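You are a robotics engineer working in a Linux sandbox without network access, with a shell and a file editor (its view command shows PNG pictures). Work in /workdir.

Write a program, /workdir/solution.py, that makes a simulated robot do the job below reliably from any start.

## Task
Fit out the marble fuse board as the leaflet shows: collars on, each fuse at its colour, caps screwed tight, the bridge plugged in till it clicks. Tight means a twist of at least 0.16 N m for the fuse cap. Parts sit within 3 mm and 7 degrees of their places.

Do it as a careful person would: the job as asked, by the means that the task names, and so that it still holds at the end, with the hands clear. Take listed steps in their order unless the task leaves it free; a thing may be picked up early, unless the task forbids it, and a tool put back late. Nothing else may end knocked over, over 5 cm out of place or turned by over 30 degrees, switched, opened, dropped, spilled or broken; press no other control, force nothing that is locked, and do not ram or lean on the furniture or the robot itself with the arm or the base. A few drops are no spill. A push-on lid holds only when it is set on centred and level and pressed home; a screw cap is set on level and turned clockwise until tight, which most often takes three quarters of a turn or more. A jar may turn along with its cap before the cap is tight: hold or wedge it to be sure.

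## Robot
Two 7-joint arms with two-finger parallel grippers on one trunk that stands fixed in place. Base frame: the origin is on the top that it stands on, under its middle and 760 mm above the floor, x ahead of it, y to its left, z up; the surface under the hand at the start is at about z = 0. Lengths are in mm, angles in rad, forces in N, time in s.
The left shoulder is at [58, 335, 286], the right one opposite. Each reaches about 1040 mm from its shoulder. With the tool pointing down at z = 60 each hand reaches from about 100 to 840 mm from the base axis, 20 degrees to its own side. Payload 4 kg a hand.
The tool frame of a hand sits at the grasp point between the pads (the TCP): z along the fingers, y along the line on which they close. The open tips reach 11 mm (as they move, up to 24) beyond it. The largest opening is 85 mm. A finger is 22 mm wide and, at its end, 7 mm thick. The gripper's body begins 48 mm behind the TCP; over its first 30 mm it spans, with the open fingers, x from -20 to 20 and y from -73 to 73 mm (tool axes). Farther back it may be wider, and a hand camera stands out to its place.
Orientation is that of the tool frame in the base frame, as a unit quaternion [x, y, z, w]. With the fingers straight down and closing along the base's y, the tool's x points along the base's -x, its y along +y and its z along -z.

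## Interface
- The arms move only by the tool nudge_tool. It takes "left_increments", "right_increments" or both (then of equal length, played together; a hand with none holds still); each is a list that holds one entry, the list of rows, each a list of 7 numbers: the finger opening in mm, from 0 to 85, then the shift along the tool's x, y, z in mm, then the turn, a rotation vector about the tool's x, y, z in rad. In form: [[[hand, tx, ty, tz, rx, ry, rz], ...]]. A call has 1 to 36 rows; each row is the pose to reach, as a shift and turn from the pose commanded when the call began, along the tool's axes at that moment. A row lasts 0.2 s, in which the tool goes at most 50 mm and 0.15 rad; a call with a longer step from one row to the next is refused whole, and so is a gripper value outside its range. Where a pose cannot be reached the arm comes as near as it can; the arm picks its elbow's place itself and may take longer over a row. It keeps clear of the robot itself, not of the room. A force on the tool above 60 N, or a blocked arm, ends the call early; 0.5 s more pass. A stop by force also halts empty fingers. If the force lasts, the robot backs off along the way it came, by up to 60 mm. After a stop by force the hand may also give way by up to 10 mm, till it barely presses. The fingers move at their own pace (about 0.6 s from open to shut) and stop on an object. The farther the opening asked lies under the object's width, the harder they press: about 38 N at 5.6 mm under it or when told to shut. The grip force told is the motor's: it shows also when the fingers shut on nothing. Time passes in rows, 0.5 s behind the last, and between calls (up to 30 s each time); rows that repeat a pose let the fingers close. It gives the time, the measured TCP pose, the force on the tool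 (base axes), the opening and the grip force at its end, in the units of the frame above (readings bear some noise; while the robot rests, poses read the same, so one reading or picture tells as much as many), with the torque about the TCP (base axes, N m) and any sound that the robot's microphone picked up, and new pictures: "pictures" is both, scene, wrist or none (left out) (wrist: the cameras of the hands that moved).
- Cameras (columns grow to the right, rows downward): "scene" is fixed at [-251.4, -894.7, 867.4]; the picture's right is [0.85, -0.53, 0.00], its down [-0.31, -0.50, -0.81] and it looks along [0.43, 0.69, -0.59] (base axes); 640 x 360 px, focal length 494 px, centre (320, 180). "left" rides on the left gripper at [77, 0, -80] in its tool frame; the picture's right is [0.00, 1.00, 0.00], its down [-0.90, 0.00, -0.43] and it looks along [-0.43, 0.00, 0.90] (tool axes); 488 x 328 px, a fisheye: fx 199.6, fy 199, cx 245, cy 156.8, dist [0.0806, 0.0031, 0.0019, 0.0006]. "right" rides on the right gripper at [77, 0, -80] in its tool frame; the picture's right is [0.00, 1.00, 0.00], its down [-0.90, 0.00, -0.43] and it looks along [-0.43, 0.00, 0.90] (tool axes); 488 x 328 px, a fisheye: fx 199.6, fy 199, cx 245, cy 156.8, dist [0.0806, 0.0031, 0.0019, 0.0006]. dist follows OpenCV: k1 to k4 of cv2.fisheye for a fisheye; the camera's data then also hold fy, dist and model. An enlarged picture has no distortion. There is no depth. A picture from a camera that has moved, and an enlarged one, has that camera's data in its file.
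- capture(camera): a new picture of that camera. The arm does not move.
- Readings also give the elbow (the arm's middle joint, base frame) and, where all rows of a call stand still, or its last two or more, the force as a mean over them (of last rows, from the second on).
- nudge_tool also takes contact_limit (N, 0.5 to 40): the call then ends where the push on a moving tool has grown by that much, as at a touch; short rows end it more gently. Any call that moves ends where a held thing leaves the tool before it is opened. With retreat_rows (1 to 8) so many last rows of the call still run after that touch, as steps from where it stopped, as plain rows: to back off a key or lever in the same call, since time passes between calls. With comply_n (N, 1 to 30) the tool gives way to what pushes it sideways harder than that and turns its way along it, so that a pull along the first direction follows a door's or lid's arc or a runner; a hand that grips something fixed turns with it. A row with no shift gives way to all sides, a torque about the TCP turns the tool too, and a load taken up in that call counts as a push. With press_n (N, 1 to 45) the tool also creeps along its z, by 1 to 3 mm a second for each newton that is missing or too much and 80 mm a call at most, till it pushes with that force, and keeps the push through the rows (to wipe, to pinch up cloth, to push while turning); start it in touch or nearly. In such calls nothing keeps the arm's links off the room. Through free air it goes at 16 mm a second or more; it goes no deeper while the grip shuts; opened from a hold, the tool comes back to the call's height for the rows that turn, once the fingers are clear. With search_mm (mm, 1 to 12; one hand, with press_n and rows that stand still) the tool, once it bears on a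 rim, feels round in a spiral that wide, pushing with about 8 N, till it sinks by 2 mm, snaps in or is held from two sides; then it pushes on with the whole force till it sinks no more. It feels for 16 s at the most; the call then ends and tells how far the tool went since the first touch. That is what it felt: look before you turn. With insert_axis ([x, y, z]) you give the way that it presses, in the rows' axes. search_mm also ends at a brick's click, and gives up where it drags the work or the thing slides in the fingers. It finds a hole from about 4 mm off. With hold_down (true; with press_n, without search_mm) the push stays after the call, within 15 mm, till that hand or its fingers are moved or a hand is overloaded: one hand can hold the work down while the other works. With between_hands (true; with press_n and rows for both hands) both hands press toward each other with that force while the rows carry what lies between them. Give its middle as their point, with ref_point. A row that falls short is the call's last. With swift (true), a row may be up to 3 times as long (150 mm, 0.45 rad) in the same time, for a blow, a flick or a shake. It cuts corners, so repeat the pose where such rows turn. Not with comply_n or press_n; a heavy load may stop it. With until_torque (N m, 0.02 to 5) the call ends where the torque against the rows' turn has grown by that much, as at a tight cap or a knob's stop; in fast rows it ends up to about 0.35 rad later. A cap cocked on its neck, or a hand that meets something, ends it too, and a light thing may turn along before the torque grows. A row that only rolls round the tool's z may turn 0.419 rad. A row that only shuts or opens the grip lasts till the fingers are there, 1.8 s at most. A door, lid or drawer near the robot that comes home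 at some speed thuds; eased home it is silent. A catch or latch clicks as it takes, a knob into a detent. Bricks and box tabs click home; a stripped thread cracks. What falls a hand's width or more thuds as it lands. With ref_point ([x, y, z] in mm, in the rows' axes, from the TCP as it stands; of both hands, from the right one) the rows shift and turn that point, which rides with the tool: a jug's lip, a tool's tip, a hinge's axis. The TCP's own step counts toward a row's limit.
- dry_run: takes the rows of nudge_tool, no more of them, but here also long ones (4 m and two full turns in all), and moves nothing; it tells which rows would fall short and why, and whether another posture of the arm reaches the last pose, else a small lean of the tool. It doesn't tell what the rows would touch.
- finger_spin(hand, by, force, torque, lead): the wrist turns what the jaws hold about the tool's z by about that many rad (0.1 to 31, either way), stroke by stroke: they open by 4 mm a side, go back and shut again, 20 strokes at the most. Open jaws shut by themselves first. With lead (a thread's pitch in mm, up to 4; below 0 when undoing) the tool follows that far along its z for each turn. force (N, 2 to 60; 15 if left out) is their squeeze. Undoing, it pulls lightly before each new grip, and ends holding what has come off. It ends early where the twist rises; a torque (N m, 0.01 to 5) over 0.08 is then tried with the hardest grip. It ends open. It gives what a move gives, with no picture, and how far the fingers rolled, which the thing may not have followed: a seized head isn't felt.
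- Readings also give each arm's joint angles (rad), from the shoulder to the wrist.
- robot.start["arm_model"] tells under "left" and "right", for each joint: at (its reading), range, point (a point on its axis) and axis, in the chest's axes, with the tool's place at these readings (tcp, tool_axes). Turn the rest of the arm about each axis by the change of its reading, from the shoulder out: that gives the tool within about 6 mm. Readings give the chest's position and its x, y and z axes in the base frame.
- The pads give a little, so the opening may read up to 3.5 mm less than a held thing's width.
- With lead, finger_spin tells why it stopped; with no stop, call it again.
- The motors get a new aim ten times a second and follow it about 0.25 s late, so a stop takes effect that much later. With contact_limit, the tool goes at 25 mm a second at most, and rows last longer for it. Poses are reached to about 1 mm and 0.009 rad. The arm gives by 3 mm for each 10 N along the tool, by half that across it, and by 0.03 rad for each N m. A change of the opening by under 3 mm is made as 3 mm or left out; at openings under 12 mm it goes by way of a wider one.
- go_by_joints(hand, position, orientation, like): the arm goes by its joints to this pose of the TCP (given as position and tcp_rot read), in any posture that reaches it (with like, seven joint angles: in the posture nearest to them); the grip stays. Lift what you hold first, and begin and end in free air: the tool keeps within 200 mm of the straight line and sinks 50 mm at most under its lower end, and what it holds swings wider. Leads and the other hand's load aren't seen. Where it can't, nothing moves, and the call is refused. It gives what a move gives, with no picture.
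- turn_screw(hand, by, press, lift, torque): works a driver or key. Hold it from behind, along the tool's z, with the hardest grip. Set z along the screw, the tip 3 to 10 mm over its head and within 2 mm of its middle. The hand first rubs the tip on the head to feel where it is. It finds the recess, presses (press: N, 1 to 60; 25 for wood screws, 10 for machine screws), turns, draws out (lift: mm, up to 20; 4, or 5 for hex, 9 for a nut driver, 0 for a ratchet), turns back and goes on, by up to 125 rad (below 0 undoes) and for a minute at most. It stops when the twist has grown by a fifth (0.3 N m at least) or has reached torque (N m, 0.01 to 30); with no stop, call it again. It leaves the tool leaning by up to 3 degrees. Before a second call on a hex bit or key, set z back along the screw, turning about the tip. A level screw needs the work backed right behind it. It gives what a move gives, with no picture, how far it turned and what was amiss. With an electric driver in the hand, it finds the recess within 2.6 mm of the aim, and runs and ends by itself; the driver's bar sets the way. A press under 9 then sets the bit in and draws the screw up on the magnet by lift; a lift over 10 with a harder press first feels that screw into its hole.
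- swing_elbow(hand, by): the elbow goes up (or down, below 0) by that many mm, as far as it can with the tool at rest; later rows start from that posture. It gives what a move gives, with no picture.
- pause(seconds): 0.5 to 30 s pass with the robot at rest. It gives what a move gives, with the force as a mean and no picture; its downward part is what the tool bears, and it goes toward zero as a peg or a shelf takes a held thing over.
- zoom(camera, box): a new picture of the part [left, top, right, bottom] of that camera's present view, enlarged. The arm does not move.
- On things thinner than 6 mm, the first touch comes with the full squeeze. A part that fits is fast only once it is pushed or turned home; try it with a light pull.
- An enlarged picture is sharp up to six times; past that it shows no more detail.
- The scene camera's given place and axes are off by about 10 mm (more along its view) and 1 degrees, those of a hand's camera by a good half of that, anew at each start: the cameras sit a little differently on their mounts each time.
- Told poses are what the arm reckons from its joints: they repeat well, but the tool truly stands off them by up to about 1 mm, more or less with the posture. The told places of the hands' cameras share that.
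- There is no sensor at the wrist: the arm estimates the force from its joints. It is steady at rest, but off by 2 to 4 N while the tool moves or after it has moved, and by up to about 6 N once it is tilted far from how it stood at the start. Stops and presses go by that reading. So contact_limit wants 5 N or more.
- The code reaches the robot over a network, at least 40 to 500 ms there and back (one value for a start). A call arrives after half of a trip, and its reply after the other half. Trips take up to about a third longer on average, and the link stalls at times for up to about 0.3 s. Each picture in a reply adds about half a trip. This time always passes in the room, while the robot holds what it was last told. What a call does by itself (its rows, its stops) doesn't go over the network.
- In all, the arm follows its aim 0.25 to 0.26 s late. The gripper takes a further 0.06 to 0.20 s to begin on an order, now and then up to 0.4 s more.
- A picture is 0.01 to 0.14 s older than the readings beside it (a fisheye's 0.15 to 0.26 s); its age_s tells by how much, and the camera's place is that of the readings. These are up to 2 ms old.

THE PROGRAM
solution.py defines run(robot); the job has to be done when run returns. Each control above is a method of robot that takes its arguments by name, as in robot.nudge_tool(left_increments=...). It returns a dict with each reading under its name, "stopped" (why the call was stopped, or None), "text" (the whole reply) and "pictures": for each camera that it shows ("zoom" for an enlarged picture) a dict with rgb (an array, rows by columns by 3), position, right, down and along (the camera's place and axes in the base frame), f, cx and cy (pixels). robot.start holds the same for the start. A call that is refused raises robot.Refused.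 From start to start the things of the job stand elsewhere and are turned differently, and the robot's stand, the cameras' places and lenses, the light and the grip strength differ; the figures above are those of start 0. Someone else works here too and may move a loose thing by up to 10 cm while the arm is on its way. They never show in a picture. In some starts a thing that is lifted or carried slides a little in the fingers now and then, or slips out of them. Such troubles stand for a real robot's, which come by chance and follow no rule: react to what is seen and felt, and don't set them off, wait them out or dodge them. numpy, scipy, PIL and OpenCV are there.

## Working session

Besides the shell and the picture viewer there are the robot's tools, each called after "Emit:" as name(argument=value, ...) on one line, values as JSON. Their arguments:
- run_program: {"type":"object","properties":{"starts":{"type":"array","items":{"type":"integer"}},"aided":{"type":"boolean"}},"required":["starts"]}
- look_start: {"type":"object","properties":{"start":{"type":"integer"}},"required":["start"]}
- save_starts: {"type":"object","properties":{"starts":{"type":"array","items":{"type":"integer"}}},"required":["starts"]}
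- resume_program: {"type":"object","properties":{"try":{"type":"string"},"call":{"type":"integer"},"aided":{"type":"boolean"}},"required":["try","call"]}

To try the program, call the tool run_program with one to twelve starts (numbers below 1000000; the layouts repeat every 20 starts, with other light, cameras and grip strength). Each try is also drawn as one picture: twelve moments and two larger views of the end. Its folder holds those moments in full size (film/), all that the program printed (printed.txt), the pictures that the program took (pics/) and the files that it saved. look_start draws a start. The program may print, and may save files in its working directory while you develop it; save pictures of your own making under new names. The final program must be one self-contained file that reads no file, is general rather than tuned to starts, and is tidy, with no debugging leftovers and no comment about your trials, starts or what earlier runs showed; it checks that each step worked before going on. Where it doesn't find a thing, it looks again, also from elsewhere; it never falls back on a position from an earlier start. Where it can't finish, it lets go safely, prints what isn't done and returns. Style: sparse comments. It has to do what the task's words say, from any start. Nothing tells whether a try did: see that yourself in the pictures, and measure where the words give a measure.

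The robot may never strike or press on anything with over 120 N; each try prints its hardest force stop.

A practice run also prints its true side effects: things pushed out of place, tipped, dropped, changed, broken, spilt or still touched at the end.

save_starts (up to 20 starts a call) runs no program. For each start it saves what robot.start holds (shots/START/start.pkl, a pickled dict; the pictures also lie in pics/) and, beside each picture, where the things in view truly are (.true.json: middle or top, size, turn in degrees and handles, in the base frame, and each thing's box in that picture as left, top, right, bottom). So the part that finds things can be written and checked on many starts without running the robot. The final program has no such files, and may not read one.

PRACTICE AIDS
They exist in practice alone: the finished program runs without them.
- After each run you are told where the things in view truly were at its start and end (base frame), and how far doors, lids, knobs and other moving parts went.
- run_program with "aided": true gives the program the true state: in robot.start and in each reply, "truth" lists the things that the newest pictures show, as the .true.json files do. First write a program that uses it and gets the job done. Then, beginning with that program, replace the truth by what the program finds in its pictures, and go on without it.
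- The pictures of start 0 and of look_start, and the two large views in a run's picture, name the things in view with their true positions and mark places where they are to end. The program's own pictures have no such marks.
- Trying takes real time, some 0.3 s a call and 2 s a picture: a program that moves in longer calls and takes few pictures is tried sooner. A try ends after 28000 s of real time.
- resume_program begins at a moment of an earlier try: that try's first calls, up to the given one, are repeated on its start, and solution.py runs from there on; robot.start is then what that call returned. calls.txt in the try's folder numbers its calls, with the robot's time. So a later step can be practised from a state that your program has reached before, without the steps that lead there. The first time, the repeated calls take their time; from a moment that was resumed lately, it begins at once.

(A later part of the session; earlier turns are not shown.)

```bash
cd /workdir && cat src/a_head* src/b_solid* src/b_things*
```

```text
"""Fits out the marble fuse board: collars, fuses, caps, bridge.

Every thing is found by fitting a small solid model to pictures of the hand cameras.
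Lengths are in mm and angles in rad; a pose is a 4 x 4 matrix.
"""
import copy
import dataclasses
import functools
import itertools
import re

import cv2
import numpy as np
from scipy import ndimage
from scipy.spatial import ConvexHull
from scipy.spatial.transform import Rotation, Slerp

HANDS = ('left', 'right')
OTHER = {'left': 'right', 'right': 'left'}
X, Y, Z = np.eye(3)


def shift(x=0.0, y=0.0, z=0.0):
    pose = np.eye(4)
    pose[:3, 3] = x, y, z
    return pose


def turn(vector):
    pose = np.eye(4)
    pose[:3, :3] = Rotation.from_rotvec(vector).as_matrix()
    return pose


def rotvec(pose):
    return Rotation.from_matrix(pose[..., :3, :3]).as_rotvec()


def apply(pose, points):
    return points @ np.swapaxes(pose[..., :3, :3], -1, -2) + (pose[..., None, :3, 3] if pose.ndim > 2 else pose[:3, 3])


def unit(v):
    return v / (np.linalg.norm(v, axis=-1, keepdims=True) + 1e-12)


def wrap(angle):
    return (angle + np.pi) % (2 * np.pi) - np.pi


def downward(yaw, lean=0.0):
    """Tool pointing down; a positive lean raises the side that carries the camera."""
    return turn(Z * yaw) @ np.diag([-1.0, 1.0, -1.0, 1.0]) @ turn(Y * lean)


inv = np.linalg.inv
norm = np.linalg.norm


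# ---------------------------------------------------------------- solid models

STUFFS = 12
OTHER_STUFF, WHITE, BRASS, DARK, GREEN, RED, BLUE, WOOD, TABLE, GLASS, GLOSS, SHEEN = range(STUFFS)


def box(stuff, x, y, z, bevel=0.0):
    return 'box', (x[0], y[0], z[0], x[1], y[1], z[1], bevel, stuff)


def tube(stuff, z, radius, bore=0.0, at=(0.0, 0.0)):
    low, high = radius if isinstance(radius, tuple) else (radius, radius)
    return 'tube', (*at, *z, low, high, bore, stuff)


class Solid:
    """Boxes and upright, possibly tapered or hollow cylinders, each of one stuff."""

    def __init__(self, *pieces, pitch=2.0):
        self.boxes = np.array([p for kind, p in pieces if kind == 'box'], float).reshape(-1, 8)
        self.tubes = np.array([p for kind, p in pieces if kind == 'tube'], float).reshape(-1, 8)
        self.stuff = np.r_[self.boxes[:, 7], self.tubes[:, 7]].astype(int)
        self.pitch = pitch
        edges = [e for b in self.boxes for e in self.box_edges(b)] + [e for t in self.tubes for e in self.rims(t)]
        self.edges = np.concatenate(edges)
        self.low, self.high = self.edges[:, :3].min(0), self.edges[:, :3].max(0)
        self.middle = (self.low + self.high) / 2
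        self.radius = norm(self.edges[:, :3] - self.middle, axis=1).max()

    def spread(self, length):
        count = int(np.clip(length / self.pitch, 1, 48))
        return (np.arange(count) + 0.5) / count

    def box_edges(self, b):
        """Rows of place, direction, the way in to the centre of the bevel, and its radius."""
        for k, i, j in ((0, 1, 2), (1, 2, 0), (2, 0, 1)):
            s = self.spread(b[k + 3] - b[k] - 2 * b[6])
            for high_i, high_j in itertools.product((0, 1), repeat=2):
                rows = np.zeros((len(s), 10))
                rows[:, k] = b[k] + b[6] + s * (b[k + 3] - b[k] - 2 * b[6])
                rows[:, [i, j, 3 + k, 9]] = b[i + 3 * high_i], b[j + 3 * high_j], 1, b[6]
                rows[:, [6 + i, 6 + j]] = b[6] * (1 - 2 * high_i), b[6] * (1 - 2 * high_j)
                yield rows

    def rims(self, t):
        for z, r in ((t[2], t[4]), (t[3], t[5]), (t[2], t[6]), (t[3], t[6])):
            if r > 0:
                a = 2 * np.pi * self.spread(max(2 * np.pi * r, 12 * self.pitch))
                rows = np.zeros((len(a), 10))
                rows[:, :5] = np.c_[t[0] + r * np.cos(a), t[1] + r * np.sin(a), 0 * a + z, -np.sin(a), np.cos(a)]
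                yield rows

    def outline(self, eye):
        """All edges, with the flanks of the cylinders as they are seen from the eye."""
        rows = [self.edges]
        for x, y, z0, z1, r0, r1, _, _ in self.tubes[self.tubes[:, 3] - self.tubes[:, 2] > 1.5]:
            to = eye - (x, y, z0)
            cosine = (r0 + (r1 - r0) * to[2] / (z1 - z0)) / (norm(to[:2]) + 1e-9)
            s = self.spread(z1 - z0)[:, None]
            for sign in (1, -1) if abs(cosine) < 1 else ():
                a = np.arctan2(to[1], to[0]) + sign * np.arccos(cosine)
                low, high = (np.array([x + r * np.cos(a), y + r * np.sin(a), z]) for r, z in ((r0, z0), (r1, z1)))
                rows.append(np.c_[low + s * (high - low), 0 * s + unit(high - low), np.zeros((len(s), 4))])
        return np.concatenate(rows)

    def cast(self, eye, rays):
        """Distance to the first hit, and its stuff, for each ray."""
        rays = np.where(np.abs(rays) < 1e-7, 1e-7, rays).astype(np.float32)
        dx, dy, dz = rays.T[:, :, None]
        near = ((self.boxes[:, :3] - eye).astype(np.float32)[None] / rays[:, None]).T
        far = ((self.boxes[:, 3:6] - eye).astype(np.float32)[None] / rays[:, None]).T
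        enter, leave = np.minimum(near, far).max(0).T, np.maximum(near, far).min(0).T
        hits = [np.where((enter <= leave) & (enter > 0), enter, np.inf)]
        if len(self.tubes):
            x, y, z0, z1, r0, r1, bore, _ = (self.tubes - [*eye, eye[2], 0, 0, 0, 0]).T.astype(np.float32)
            slope = (r1 - r0) / (z1 - z0)
            best = np.full((len(rays), len(x)), np.inf, np.float32)
            for z, r in ((z0, r0), (z1, r1)):
                t = z / dz
                off = (t * dx - x) ** 2 + (t * dy - y) ** 2
                best = np.where((off <= r * r) & (off >= bore * bore) & (t > 0) & (t < best), t, best)
            for r, k, sign in ((r0 - slope * z0, slope, -1), (bore, 0 * slope, 1)):
                a = dx * dx + dy * dy - (k * dz) ** 2 + 1e-9
                b = dx * x + dy * y + k * r * dz
                square = b * b - a * (x * x + y * y - r * r)
                t = (b + sign * np.sqrt(np.maximum(square, 0))) / a
                best = np.where((square > 0) & (t * dz >= z0) & (t * dz <= z1) & (t > 0) & (t < best), t, best)
            hits.append(best)
        hits = np.concatenate(hits, 1)
        far = hits.min(1)
        return far, np.where(np.isfinite(far), self.stuff[hits.argmin(1)], OTHER_STUFF)

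    def distance(self, points):
        """Signed distance from the surface, with the bores filled."""
        best = np.full(points.shape[:-1], np.inf, np.float32)
        x, y, z = np.moveaxis(points, -1, 0)
        gaps = [(np.maximum(b[0] - x, x - b[3]), np.maximum(b[1] - y, y - b[4]), np.maximum(b[2] - z, z - b[5]))
                for b in self.boxes]
        gaps += [(np.hypot(x - t[0], y - t[1]) - max(t[4], t[5]), np.maximum(t[2] - z, z - t[3])) for t in self.tubes]
        for gap in gaps:
            gap = np.array(gap)
            best = np.minimum(best, norm(np.maximum(gap, 0), axis=0) + np.minimum(gap.max(0), 0))
        return best


def cast_all(things, eye, rays):
    """Like Solid.cast for pairs of solid and pose; also tells which of them was hit."""
    far, stuff, which = np.full(len(rays), np.inf), np.zeros(len(rays), int), np.full(len(rays), -1)
    for k, (solid, pose) in enumerate(things):
        to = apply(pose, solid.middle) - eye
        near = np.flatnonzero(to @ to - np.maximum(rays @ to, 0) ** 2 < solid.radius ** 2 + 25)
        t, s = solid.cast(apply(inv(pose), eye), rays[near] @ pose[:3, :3])
        front = t < far[near]
        far[near[front]], stuff[near[front]], which[near[front]] = t[front], s[front], k
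    return far, stuff, which


SOCKETS = {'green': (-68.0, -14.0), 'red': (0.0, -14.0), 'blue': (68.0, -14.0)}
PAINT = {'green': GREEN, 'red': RED, 'blue': BLUE}
PLUG = (66.0, 49.0)


def board_model():
    pieces = [box(WHITE, (-107, 107), (-75, 75), (0, 20), bevel=3),
              box(WHITE, (-93, 6), (39, 59), (20, 33)),
              box(WHITE, (PLUG[0] - 23, PLUG[0] + 23), (PLUG[1] - 12, PLUG[1] + 12), (20, 38))]
    pieces += [tube(BRASS, (33, 35.4), 3.4, at=(x, 49)) for x in range(-80, 0, 18)]
    pieces += [tube(DARK, (38, 38.1), 2.7, at=(PLUG[0] + x, PLUG[1])) for x in (-9.5, 9.5)]
    for colour, (x, y) in SOCKETS.items():
        pieces += [box(PAINT[colour], (x - 28.9, x + 28.9), (-70, -46), (20, 20.2)),
                   box(WHITE, (x - 27.8, x + 27.8), (y - 27.8, y + 27.8), (20, 25.5)),
                   tube(WHITE, (25.5, 36), 26, at=(x, y)),
                   tube(BRASS, (36, 58.3), 17.3, bore=15.6, at=(x, y)),
                   tube(OTHER_STUFF, (36, 54), 15.5, at=(x, y))]
    return Solid(*pieces, pitch=3.0)


def fuse_model(paint):
    return Solid(tube(BRASS, (0, 6), 4), tube(WHITE, (6, 12), (6, 11)), tube(WHITE, (12, 24.7), 11),
                 tube(paint, (24.7, 44.5), 11.1), tube(WHITE, (44.5, 46.3), (11, 10.7)), tube(BRASS, (46.3, 50), 8.8),
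                 tube(paint, (50, 50.1), 6), pitch=1.5)


BOARD = board_model()
PLATE = box(WOOD, (-75, 75), (-115, 115), (0, 10))
PLATES = (Solid(PLATE, box(WOOD, (25, 55), (-110, 110), (10, 32)), pitch=4.0),
          Solid(PLATE, box(WOOD, (28, 52), (-100, -50), (10, 26)), pitch=3.0))
MODELS = {
    'collar': Solid(*[tube(stuff, z, 24.8, bore=18.4) for stuff, z in ((DARK, (0, 1.7)), (GLOSS, (1.7, 16.3)), (DARK, (16.3, 18)))],
                    *[tube(SHEEN, (z, z + 0.05), 23.5, bore=19.4) for z in (-0.05, 18)]),
    'cap': Solid(tube(BRASS, (0, 12.9), 15, bore=13), tube(WHITE, (12.9, 26.8), 18.75, bore=12.5),
                 tube(WHITE, (26.8, 36), (18.75, 17.35)), tube(GLASS, (36, 36.05), 5.7)),
    'bridge': Solid(box(DARK, (-19.8, 19.8), (-8.9, 8.9), (14.4, 42), bevel=2.3),
                    *[tube(BRASS, (0.3, 14.4), 2.2, at=(x, 0)) for x in (-9.5, 9.5)], pitch=1.5),
    **{colour + ' fuse': fuse_model(paint) for colour, paint in PAINT.items()},
}
KEY_STUFF = {'collar': DARK, 'bridge': DARK, 'cap': WHITE, **{c + ' fuse': paint for c, paint in PAINT.items()}}
ARM_BASE = Solid(tube(OTHER_STUFF, (0, 290), 56), pitch=12.0)


def tip_reach(opening):
    """How far the finger tips stand out beyond the TCP; the fingers swing on links."""
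    return np.sqrt(57.15 ** 2 - (opening / 2 - 4.9) ** 2) - 32.04


@functools.lru_cache(maxsize=None)
def hand_model(opening):
    half, tip = opening / 2, tip_reach(opening)
    pieces = [box(DARK, (-20, 20), (-40, 40), (-85, -48)), box(DARK, (-48, 42), (-42, 42), (-140, -72)),
              box(DARK, (-45, 85), (-45, 45), (-170, -135)), box(DARK, (60, 102), (-25, 25), (-115, -70))]
    for side in (-1, 1):
        for x, y, z in ((11, (half, half + 7.5), (tip - 37.5, tip)),
                        (10, (half + 7.5, half + 12), (tip - 37.5, tip - 16)),
                        (15, (half + 1, half + 24), (tip - 50, tip - 33)),
                        (20, (min(half, 20), min(half + 42, 73)), (-85, tip - 48))):
            pieces.append(box(DARK, (-x, x), sorted(side * v for v in y), z))
    return Solid(*pieces, pitch=7.0)
```

```bash
cd /workdir && cat src/b_colours.py src/c_see.py src/c_find.py
```

```text
# Shades of each stuff, in hundredths of a natural log: weight; the mean lightness, redness and blueness;
# their spreads; and how redness goes with lightness, and blueness with both.
COLOURS = (
    (WHITE, 0.15, 495, 10, -20, 25, 7, 9, 0.0, 0.0, -1.2),
    (WHITE, 0.90, 538, 0, 0, 24, 4.5, 5.5, -0.09, 0.12, -0.5),
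    (BRASS, 0.08, 385, 35, -146, 29, 13, 28, -0.12, -0.8, 0.0),
    (BRASS, 0.15, 440, 29, -176, 26, 7, 27, -0.08, 1.1, -1.1),
    (BRASS, 0.25, 495, 21, -72, 28, 6, 17, -0.14, 0.4, -2.5),
    (DARK, 0.30, 370, 40, -80, 32, 8, 27, -0.09, -0.4, -1.5),
    (DARK, 0.30, 350, 8, -12, 45, 14, 12, 0.0, 0.0, -0.5),
    (DARK, 0.60, 435, 16, -14, 36, 8, 8, -0.16, 0.1, -0.6),
    (GREEN, 0.15, 435, -75, -65, 35, 20, 16, 0.2, 0.2, 0.3),
    (GREEN, 0.55, 484, -58, -47, 28, 14, 9, 0.5, 0.14, 0.6),
    (RED, 0.25, 430, 115, -70, 35, 20, 26, -0.4, 0.45, -0.7),
    (RED, 0.40, 492, 80, -21, 25, 16, 11, -0.6, 0.15, -0.4),
    (BLUE, 0.15, 440, -60, 56, 35, 28, 13, 0.0, 0.0, -0.25),
    (BLUE, 0.50, 502, -42, 46, 25, 14, 10, 0.5, 0.0, -0.6),
    (WOOD, 0.15, 440, 35, -92, 30, 8, 25, -0.08, 0.1, -3.5),
    (WOOD, 1.20, 513, 21, -36, 25, 6, 10, -0.2, 0.27, -1.4),
    (TABLE, 1.30, 486, -24, -8, 24, 7, 5.5, 0.09, 0.08, 0.15),
    (TABLE, 0.25, 435, -23, -13, 35, 8, 8, 0.0, 0.07, 0.0),
)
LOOKS = np.eye(STUFFS, dtype=np.float32)
LOOKS[OTHER_STUFF] = 0
LOOKS[BRASS, [WOOD, WHITE]] = 0.3
LOOKS[DARK, WHITE] = 0.2
LOOKS[WHITE, WOOD] = 0.2
LOOKS[[GREEN, RED, BLUE], DARK] = 0.25
LOOKS[GLASS] = 1 - LOOKS[WHITE]
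LOOKS[GLOSS, [DARK, BRASS, WOOD, TABLE, WHITE]] = 1.0, 0.8, 0.6, 0.4, 0.3
LOOKS[SHEEN, [DARK, WHITE]] = 1.0, 0.8
LIGHTNESS = np.full(STUFFS, 0.5)
LIGHTNESS[[WHITE, DARK, GLASS, GLOSS, OTHER_STUFF]] = 1.0, 0.0, 0.3, 0.3, 0.7


# ---------------------------------------------------------------- seeing

FLAT = (10, 10, 0.4, 0.002, 0.002, 0.1)
ROUGHLY_FLAT = (10, 10, 8, 0.015, 0.015, 0.1)
SURE = 0.3


def colour_table():
    """For each colour, with the marble at 200, the chance of each stuff."""
    levels = np.log((np.arange(48) + 0.5) ** 2 / 8 + 12)
    r, g, b = (c.ravel() for c in np.meshgrid(levels, levels, levels, indexing='ij'))
    tone = np.c_[(r + g + b) / 3, r - g, b - g] * 100
    odds = np.zeros((len(tone), STUFFS))
    odds[:, OTHER_STUFF] = 2e-8
    for stuff, weight, light, red, blue, *spread, red_slope, blue_slope, blue_by_red in COLOURS:
        off = tone - (light, red, blue)
        off[:, 2] -= blue_slope * off[:, 0] + blue_by_red * off[:, 1]
        off[:, 1] -= red_slope * off[:, 0]
        odds[:, stuff] += weight / np.prod(spread) * (1 + np.sum((off / spread) ** 2, 1) / 12) ** -7.5
    return (odds / odds.sum(1, keepdims=True)).astype(np.float32).reshape(48, 48, 48, STUFFS)


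class Camera:
    """What is known of a hand's camera: its place on the tool and the colour that it gives to marble."""

    table = None

    def __init__(self, mount):
        self.told = self.mount = mount
        self.white = np.array([185.0, 172.0, 158.0])
        if Camera.table is None:
            Camera.table = colour_table()

    def chances(self, colours):
        cell = np.clip(np.sqrt(colours * (1600 / self.white)), 0, 47).astype(np.uint8)
        return self.table[cell[..., 0], cell[..., 1], cell[..., 2]]


class View:
    """An enlarged picture, with the hands that stood in it."""

    def __init__(self, picture, camera, tool, hands):
        self.rgb = cv2.GaussianBlur(picture['rgb'].astype(np.float32), (0, 0), 0.7)
        self.f, self.centre = picture['f'], np.array([picture['cx'], picture['cy']]) - 0.5
        self.size = np.array(self.rgb.shape[1::-1])
        self.camera, self.tool, self.hands = camera, tool, hands

    @property
    def pose(self):
        return self.tool @ self.camera.mount

    @property
    def eye(self):
        return self.pose[:3, 3]

    def project(self, points):
        local = apply(inv(self.pose), points)
        return local[..., :2] / np.maximum(local[..., 2:], 1e-3) * self.f + self.centre

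    def rays(self, pixels):
        return unit(np.c_[(pixels - self.centre) / self.f, np.ones(len(pixels))]) @ self.pose[:3, :3].T

    def shows(self, pixels, margin=3):
        return np.all((pixels > margin) & (pixels < self.size - 1 - margin), -1)

    def colours(self, pixels):
        flat = np.clip(pixels, -9, 9999).reshape(-1, 2).astype(np.float32)
        rows = np.resize(flat, (len(flat) // 1024 + 1, 1024, 2))
        found = cv2.remap(self.rgb, rows, None, cv2.INTER_LINEAR, borderMode=cv2.BORDER_REPLICATE)
        return found.reshape(-1, 3)[:len(flat)].reshape(*pixels.shape[:-1], 3)

    def chances(self, pixels):
        return self.camera.chances(self.colours(pixels))

    def surface(self, solid, pose, others, count=22):
        """Pixels on a grid at which the solid shows, their stuff, and which share of it they are."""
        pixels = self.project(apply(pose, solid.edges[:, :3]))
        low, high = np.clip([pixels.min(0), pixels.max(0)], -self.size, 2 * self.size)
        grid = np.stack(np.meshgrid(*np.linspace(low, high, count).T), -1).reshape(-1, 2)
        far, stuff, _ = cast_all([(solid, pose)], self.eye, self.rays(grid))
        grid, stuff, far = (a[np.isfinite(far)] for a in (grid, stuff, far))
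        seen = self.shows(grid) & (cast_all([*others, *self.hands], self.eye, self.rays(grid))[0] > far - 3)
        return grid[seen], stuff[seen], seen.sum() / max(len(seen), 1)

    def likeness(self, solid, pose, others, count=22):
        """How well the colours agree with the solid at that pose, from 0 to 1."""
        pixels, stuff, _ = self.surface(solid, pose, others, count)
        match = np.sum(self.chances(pixels) * LOOKS[stuff], 1)
        kinds = [(np.sqrt(np.sum(stuff == s)), match[stuff == s].mean()) for s in set(stuff) - {OTHER_STUFF}]
        return sum(n * m for n, m in kinds) / (sum(n for n, _ in kinds) + 0.5)


class Edges:
    """The edges of a solid that a view should show, each with the steps in colour found across it."""

    def __init__(self, view, solid, pose, others, reach):
        self.view = view
        eye = apply(inv(pose), view.eye)
        rows = solid.outline(eye)
        shown = view.shows(view.project(apply(pose, rows[:, :3])))
        rows, flank = rows[shown], np.flatnonzero(shown) >= len(solid.edges)
        sight = rows[:, :3] - eye
        depth = norm(sight, axis=1)
        across = unit(np.cross(rows[:, 3:6], sight))
        (far_a, a), (far_b, b) = (solid.cast(eye, unit(sight + s * across)) for s in (-0.12, 0.12))
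        gap_a, gap_b = np.minimum(far_a - depth, 99), np.minimum(far_b - depth, 99)
        step = np.abs(gap_a - gap_b) > 2.5
        keep = (np.abs(np.minimum(gap_a, gap_b)) < np.where(flank, 5, 0.9)) & (step | (a != b) & (rows[:, 9] == 0))
        keep &= (a != OTHER_STUFF) | (b != OTHER_STUFF)
        keep &= norm(np.cross(rows[:, 3:6], unit(sight)), axis=1) > 0.3
        for side in (-1.5, 1.5):
            rays = unit(sight[keep] + side * across[keep]) @ pose[:3, :3].T
            keep[keep] = cast_all([*others, *view.hands], view.eye, rays)[0] > depth[keep] - 4
        outward = across * np.where(gap_a < gap_b, 1, -1)[:, None]
        self.points = (rows[:, :3] + rows[:, 6:9] + rows[:, 9:] * outward)[keep]
        self.count = len(self.points)
        if not self.count:
            return
        world = apply(pose, self.points)
        self.start = view.project(world)
        along = unit(view.project(world + 0.1 * rows[keep, 3:6] @ pose[:3, :3].T) - self.start)
        normal = along[:, ::-1] * (1, -1)
        side = np.sum((view.project(world + 0.1 * across[keep] @ pose[:3, :3].T) - self.start) * normal, 1)
        self.normal = normal * np.sign(side)[:, None]
        self.scale = view.f / np.median(depth[keep])
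        self.search(along, a[keep], b[keep], reach)

    def search(self, along, a, b, reach):
        pace = max(0.8, reach * self.scale / 14, self.scale / 5)
        width = int(np.clip(1.0 * self.scale / pace, 2, 5))
        half = int(reach * self.scale / pace) + width + 3
        offsets = np.arange(-half, half + 1) * pace
        line = self.start[:, None] + offsets[:, None] * self.normal[:, None]
        colours = np.mean([self.view.colours(line + s * pace * along[:, None]) for s in (-1.5, 0, 1.5)], 0)
        slope = norm(np.gradient(colours, axis=1), axis=2)
        strength = slope / (slope + 3 + 0.03 * colours.mean(2))
        chances = self.view.camera.chances(colours)
        is_a, is_b = (np.sum(chances * LOOKS[s][:, None], 2) for s in (a, b))
        lead = is_a - is_b
        change = np.r_[-np.ones(width), 0, np.ones(width)] / -width
        change = ndimage.correlate1d(lead, change, axis=1, mode='nearest')
        change /= np.where((a == OTHER_STUFF) | (b == OTHER_STUFF), 0.8, 1.4)[:, None]
        lighter = -np.gradient(colours.mean(2), axis=1) * 1.7 / (slope + 1e-6)
        change += 0.5 * lighter * np.clip(LIGHTNESS[a] - LIGHTNESS[b], -0.6, 0.6)[:, None]
        before, after = np.roll(slope, 1, 1), np.roll(slope, -1, 1)
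        peak = (slope >= before) & (slope > after) & self.view.shows(line, 1)
        peak[:, [0, -1]] = False
        self.offsets = offsets + pace * np.clip((after - before) / (4 * slope - 2 * after - 2 * before + 1e-6), -1, 1)
        self.quality = peak * strength ** 2 * np.clip(0.2 + change, 0, 1)

    def match(self, pose, blur):
        """For each edge, how far off the matching step lies, in pixels, and the weight of that match."""
        now = np.sum((self.view.project(apply(pose, self.points)) - self.start) * self.normal, 1)
        off = self.offsets - now[:, None]
        share = self.quality * np.exp(-0.5 * (off / (blur * self.scale + 0.4)) ** 2)
        total = share.sum(1)
        return np.sum(share * off, 1) / (total + 1e-9), total / (total + 0.12)

    def slopes(self, pose, frame):
        """Change of each edge's offset with a shift and turn of the solid in that frame."""
        world = apply(pose, self.points)
        local = apply(inv(self.view.pose), world)
        push = np.c_[self.normal, -np.sum(self.normal * local[:, :2], 1) / local[:, 2]] * self.view.f / local[:, 2:]
        push = push @ self.view.pose[:3, :3].T @ frame[:3, :3]
        return np.c_[push, np.cross(apply(inv(frame), world), push)]


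def nudged(frame, step):
    return frame @ shift(*step[:3]) @ turn(step[3:]) @ inv(frame)


def fit(solid, pose, views, others, doubt, axes=None, reach=5.0, mount_doubt=None):
    """The pose, near the one given, at which the solid's edges lie on those in the views, and their support.

    doubt is how far off the given pose may be: along and about the axes, or else those of the base.
    With mount_doubt the place of the camera on the tool is fitted too.
    """
    frame = shift(*apply(pose, solid.middle))
    if axes is not None:
        frame[:3, :3] = axes[:3, :3]
    prior = 1 / np.r_[doubt, [] if mount_doubt is None else mount_doubt] ** 2
    camera, given, state = views[0].camera, pose, np.zeros(len(prior))
    mount, support = camera.mount, 0.0
    for span in [r for r in (reach, reach / 2, reach / 4) if r > 1.6] + [1.5]:
        sets = [e for e in (Edges(view, solid, pose, others, span) for view in views) if e.count > 5]
        if not sets:
            return pose, 0.0
        for blur in span * np.array([0.6, 0.45, 0.35, 0.25, 0.2, 0.2]):
            matrix, pull, weights = np.diag(prior), -prior * state, []
            for edges in sets:
                off, weight = edges.match(pose, blur)
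                slopes = edges.slopes(pose, shift(*state[:3] @ frame[:3, :3].T) @ frame)
                if mount_doubt is not None:
                    slopes = np.c_[slopes, -edges.slopes(pose, edges.view.pose)]
                weights.append(weight)
                weight = weight * min(1, 60 / edges.count) / ((0.1 + 0.5 * blur) * edges.scale + 0.3) ** 2
                matrix, pull = matrix + slopes.T * weight @ slopes, pull + slopes.T * weight @ off
            state = state + np.linalg.solve(matrix, pull)
            pose = nudged(frame, state[:6]) @ given
            if mount_doubt is not None:
                camera.mount = mount @ nudged(np.eye(4), state[6:])
            support = np.concatenate(weights).mean()
    return pose, support


# ---------------------------------------------------------------- finding

class Scene:
    """The board, the wooden plates, the loose parts and the parts that are fitted."""

    def __init__(self, robot):
        self.robot = robot
        self.board = None
        self.plates = []
        self.loose = []
        self.fitted = {}

    def things(self, but=None, board=True, loose=True):
        things = [*self.plates, *[(part.solid, part.pose) for part in self.loose if loose and part is not but]]
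        things += [(MODELS[kind], self.board @ seat) for kind, seat in self.fitted.values()]
        return things + [(BOARD, self.board)] if board and self.board is not None else things

    def ground(self, points):
        """Height of what a loose part would rest on at these places."""
        height = np.zeros(len(points))
        slabs = [(solid.boxes[0], pose) for solid, pose in self.plates + [(BOARD, self.board)] if pose is not None]
        for slab, pose in slabs:
            inside = np.all(np.abs(apply(inv(pose), points)[:, :2]) < slab[3:5], 1)
            height[inside] = slab[5]
        return height


class Part:
    def __init__(self, kind, pose, score):
        self.kind, self.pose, self.score = kind, pose, score
        self.solid = MODELS[kind]

    @property
    def middle(self):
        return apply(self.pose, self.solid.middle)


@functools.lru_cache(maxsize=None)
def stances(kind):
    """The ways in which a part can rest on z = 0, with its middle above the origin."""
    solid = MODELS[kind]
    upright, upturned, lying = np.eye(4), turn(X * np.pi), turn(X * np.pi / 2)
    ways = {'collar': [(upright, 1, 1), (lying, 6, 2)],
            'bridge': [(upright, 9, 2), (lying, 18, 1), (upturned, 6, 2), (turn(Y * np.pi / 2), 12, 1)]}
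    poses = []
    for way, count, fold in ways.get(kind, [(upright, 1, 1), (upturned, 1, 1), (lying, 16, 1)]):
        pose = way @ shift(*-solid.middle)
        pose = shift(z=-apply(pose, solid.edges[:, :3])[:, 2].min()) @ pose
        poses += [turn(Z * 2 * np.pi * k / count / fold) @ pose for k in range(count)]
    return np.array(poses)


def plan_of(view, height, pitch):
    """Places on a level grid that the view shows clear of the hands, their pixels, and the grid's shape."""
    x, y = np.meshgrid(np.arange(20, 720, pitch), np.arange(-720, 720, pitch), indexing='ij')
    places = np.stack([x, y, 0 * x + height], -1).astype(float)
    pixels = view.project(places)
    seen = view.shows(pixels)
    seen[seen] = np.isinf(cast_all(view.hands, view.eye, unit(places[seen] - view.eye))[0])
    return places, pixels, seen


def chance_plan(view, height, pitch):
    places, pixels, seen = plan_of(view, height, pitch)
    chances = np.zeros((*seen.shape, STUFFS), np.float32)
    chances[seen] = view.chances(pixels[seen])
    return places, chances


def blobs(places, mask, least, most):
    marks, count = ndimage.label(mask)
    sizes = np.bincount(marks.ravel())
    return [places[marks == k] for k in range(1, count + 1) if least <= sizes[k] <= most]


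def find_board(views, others):
    """Starts from the row of coloured labels; any two of them fix the board."""
    guesses = []
    for view in views:
        places, chances = chance_plan(view, 20, 3)
        labels = [(SOCKETS[colour][0], blob.mean(0)) for colour, paint in PAINT.items()
                  for blob in blobs(places, ndimage.gaussian_filter(chances[..., paint], 1) > 0.35, 55, 260)]
        for (x_a, a), (x_b, b) in itertools.combinations(labels, 2):
            if x_b > x_a and abs(norm(b - a) - (x_b - x_a)) < 16:
                pose = shift(*(a + b)[:2] / 2) @ turn(Z * np.arctan2(*(b - a)[1::-1])) @ shift(-(x_a + x_b) / 2, 58)
                guesses.append((view.likeness(BOARD, pose, others, 40), pose, view))
    best = 0.0, None
    for _, pose, view in sorted(guesses, key=lambda g: -g[0])[:4]:
        pose, support = fit(BOARD, pose, [view], others, ROUGHLY_FLAT, reach=12)
        best = max(best, (support * view.likeness(BOARD, pose, others, 40), pose), key=lambda b: b[0])
    return levelled(best[1]) if best[0] > 0.15 else None


def levelled(pose):
    return shift(*pose[:2, 3]) @ turn(Z * np.arctan2(pose[1, 0], pose[0, 0]))


def find_plates(view, others):
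    places, chances = chance_plan(view, 10, 3)
    wood = ndimage.binary_opening(chances[..., WOOD] + chances[..., BRASS] > 0.5, iterations=1)
    found = []
    for blob in blobs(places, ndimage.binary_closing(wood, iterations=2), 1500, 5000):
        centre, sides, angle = cv2.minAreaRect(blob[:, :2].astype(np.float32))
        if not np.allclose(sorted(sides), (150, 230), atol=28):
            continue
        pose = shift(*centre) @ turn(Z * np.radians(angle + 90 * (sides[0] > sides[1])))
        pose, support = fit(Solid(PLATE, pitch=4.0), pose, [view], others, FLAT, reach=12)
        tries = [(solid, levelled(pose) @ turn(Z * half)) for solid in PLATES for half in (0, np.pi)]
        scores = [block_contrast(view, *t) for t in tries]
        found.append((support, tries[np.argmax(scores)]))
    return found


def block_contrast(view, solid, pose):
    """The block on a plate is of a redder wood than the plate around it."""
    places = np.array([(x, y, 10.0) for x in range(-70, 71, 4) for y in range(-110, 111, 4)])
    block = solid.boxes[1]
    gap = np.max(np.maximum(block[:2] - places[:, :2], places[:, :2] - block[3:5]), 1)
    places[gap < 0, 2] = block[5]
    pixels = view.project(apply(pose, places))
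    colours = np.log(view.colours(pixels) + 12)
    redness = colours @ (1, -1.35, 0.35)
    wood = view.shows(pixels) & (view.chances(pixels)[:, WOOD] > 0.4)
    top, around = redness[wood & (gap < -1)], redness[wood & (gap > 6) & (gap < 30)]
    if min(len(top), len(around)) < 8:
        return 0.0
    return (np.mean(top[:, None] > around + 0.015) - 0.5) * len(top) ** 0.25


class Search:
    """Looks in one view for what the known things do not explain."""

    def __init__(self, view, scene, known=()):
        self.view, self.scene = view, scene
        self.others = [*scene.things(loose=False), *known, *scene.robot]
        pure = view.camera.chances(view.rgb)
        self.chances = pure @ LOOKS.T
        self.light = view.rgb.mean(2)
        grid = np.stack(np.meshgrid(*[np.arange(2, n + 2, 4.0) for n in view.size]), -1)
        rays = view.rays(grid.reshape(-1, 2))
        far, stuff, which = (a.reshape(grid.shape[:2]) for a in cast_all([*view.hands, *self.others], view.eye, rays))
        grow = lambda a: a.repeat(4, 0).repeat(4, 1)[:view.size[1], :view.size[0]]
        self.far = grow(far)
        self.masked = grow(ndimage.binary_dilation((which >= 0) & (which < len(view.hands)), iterations=2))
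        stuff = grow(np.where(which < 0, TABLE, stuff))
        usual = np.take_along_axis(self.chances, stuff[..., None], 2)[..., 0]
        bare = pure[..., TABLE] + pure[..., WOOD] + 0.8 * pure[..., BRASS]
        self.plain = np.clip(np.where(np.isin(stuff, (TABLE, WOOD)), bare, usual + (stuff == OTHER_STUFF)), 0, 1)

    def cells(self, pixels):
        cells = np.clip(pixels + 0.5, 0, self.view.size - 1).astype(int)
        return cells[..., 1], cells[..., 0]

    def scores(self, solid, pose, moves, count=20):
        """For each move: how well the colours in and around the solid's outline agree with it."""
        view = self.view
        corners = view.project(apply(pose, solid.edges[:, :3]))
        margin = 6 * view.f / norm(pose[:3, 3] - view.eye)
        grid = np.stack(np.meshgrid(*np.linspace(corners.min(0) - margin, corners.max(0) + margin, count).T), -1)
        grid = grid.reshape(-1, 2)
        far, stuff = solid.cast(apply(inv(pose), view.eye), view.rays(grid) @ pose[:3, :3])
        inside = np.isfinite(far)
        around = ndimage.binary_dilation(inside.reshape(count, count), iterations=count // 7).ravel() & ~inside
        pixels = grid + (view.project(pose[:3, 3] + moves) - view.project(pose[:3, 3]))[:, None]
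        cells = self.cells(pixels)
        free = view.shows(pixels, 0) & ~self.masked[cells]
        seen = free & inside & (self.far[cells] > far - 3)
        match, plain = self.chances[(*cells, stuff)], self.plain[cells]
        mean = lambda value, where: np.sum(value * where, 1) / (where.sum(1) + 1e-6)
        total, weights = 0.0, 1e-6
        for s in np.unique(stuff[inside]):
            where = seen & (stuff == s)
            weight, agree = where.sum(1) ** 0.4, mean(match, where)
            if s == GLASS:
                light = self.light[cells]
                agree = np.clip(6 - 6 * mean(light, where) / (mean(light, seen & ~where) + 1), 0, 1)
            total, weights = total + weight * np.log(0.04 + agree), weights + weight
        whole = np.minimum(1, 1.3 * mean(free, inside[None])) * np.minimum(1, 3 * mean(seen, inside[None]))
        new = np.minimum(1, 1.6 * mean(1 - plain, seen))
        return np.exp(total / weights) * mean(plain, free & around) * whole ** 2 * new

    def seeds(self, key, near, within):
        places, pixels, seen = plan_of(self.view, 28, 3)
        cells = self.cells(pixels)
        odd = np.where(seen & ~self.masked[cells], 1 - self.plain[cells], 0)
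        wide = ndimage.distance_transform_edt(odd > 0.5) > 11
        wide = ndimage.binary_propagation(wide, mask=ndimage.binary_opening(odd > 0.5, iterations=4))
        plan = odd * self.chances[(*cells, key)] * ~ndimage.binary_dilation(wide, iterations=4)
        if near is not None:
            plan *= norm(places[..., :2] - near[:2], axis=2) < within
        plan = ndimage.uniform_filter(plan, 7) * (ndimage.maximum_filter(plan, 7) > 0.5)
        for _ in range(16):
            cell = np.unravel_index(plan.argmax(), plan.shape)
            if plan[cell] < (0.22 if key in (DARK, WHITE) else 0.05):
                return
            plan[norm(places - places[cell], axis=2) < 27] = 0
            yield places[cell]

    def parts(self, kinds, near=None, within=None):
        """All parts of these kinds that the view shows, the surest first."""
        moves = np.array([(x, y, 0.0) for x in np.arange(-21, 22, 3.5) for y in np.arange(-21, 22, 3.5)])
        found = []
        for kind in kinds:
            solid, guesses, tried = MODELS[kind], [], []
            for seed in self.seeds(KEY_STUFF[kind], near, within):
                base = shift(*seed[:2], self.scene.ground(seed[None])[0])
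                for pose in base @ stances(kind):
                    score = self.scores(solid, pose, moves, 14)
                    guesses.append((score.max() * self.odds(kind, pose) ** 2, shift(*moves[score.argmax()]) @ pose))
            for score, pose in sorted(guesses, key=lambda g: -g[0]):
                rivals = [(s, t) for s, t in tried if norm(apply(t, solid.middle) - apply(pose, solid.middle)) < 24]
                if score > 0.16 and len(rivals) < 4 and all(score > 0.6 * s and t[:3, 2] @ pose[:3, 2] < 0.9 for s, t in rivals):
                    tried.append((score, pose))
                    found.append(self.settle(kind, pose, thorough=False))
        kept = []
        for part in sorted(found, key=lambda p: -p.score):
            if part.score > SURE and all(norm(part.middle - k.middle) > 26 for k in kept):
                kept.append(part)
        return kept

    def settle(self, kind, pose, thorough=True):
        """Fits a loose part from a rough pose: flat on its ground or, at an edge, propped on it."""
        solid = MODELS[kind]
        middle = apply(pose, solid.middle)
        ring = 0.7 * solid.radius * np.array([(np.cos(a), np.sin(a), 0) for a in np.arange(12) * np.pi / 6])
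        heights = self.scene.ground(middle + ring)
        up = np.abs(pose[2, :3]).argmax()
        flat = nudged(shift(*middle), np.r_[0, 0, 0, np.cross(pose[:3, up] * np.sign(pose[2, up]), Z)]) @ pose
        lowest = apply(flat, solid.edges[:, :3])[:, 2].min()
        starts = [(level, np.zeros(3), 0.025) for level in set(heights if thorough else self.scene.ground(middle[None]))]
        if len(starts) > 1:
            rise = unit(ring.T @ (heights - heights.mean()))
            starts.append((heights.min() + 0.6 * np.ptp(heights), 0.22 * np.cross(rise, Z), 0.1))
        found = []
        for level, lean, doubt in starts:
            sight = middle - self.view.eye
            start = nudged(shift(*middle), np.r_[sight * (level - lowest) / sight[2], lean]) @ flat
            fitted, support = fit(solid, start, [self.view], self.others, (5, 5, 40 * doubt, doubt, doubt, 0.25))
            found.append(Part(kind, fitted, self.judge(kind, fitted, support)))
        return max(found, key=lambda part: part.score)

    def refit(self, part):
        """Fits a loose part from its last pose, however it rests."""
        pose, support = fit(part.solid, part.pose, [self.view], self.others, (4, 4, 2, 0.06, 0.06, 0.15))
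        return Part(part.kind, pose, 0.92 * self.judge(part.kind, pose, support))

    def covers(self, part):
        pixel = self.view.project(part.middle)
        return self.view.shows(pixel, 25) and not self.masked[self.cells(pixel)]

    def judge(self, kind, pose, support):
        colours = self.scores(MODELS[kind], pose, np.zeros((1, 3)), 36)[0]
        return float(np.sqrt(support * colours)) * self.odds(kind, pose)

    def odds(self, kind, pose):
        """Lower for a way of resting that a part seldom keeps."""
        if kind == 'collar':
            return 1.0 if abs(pose[2, 2]) > 0.7 else 0.7
        if kind == 'bridge':
            holders = [apply(p, s.boxes[1, :6].reshape(2, 3).mean(0)) for s, p in self.scene.plates]
            holders += [apply(self.scene.board, np.r_[PLUG, 0])] if self.scene.board is not None else []
            held = pose[2, 2] > 0.7 and any(norm((h - pose[:3, 3])[:2]) < 25 for h in holders)
            return 1.0 if held or abs(pose[2, 1]) > 0.7 else 0.7
        return 0.8 if kind != 'cap' and pose[2, 2] < -0.7 else 1.0
```

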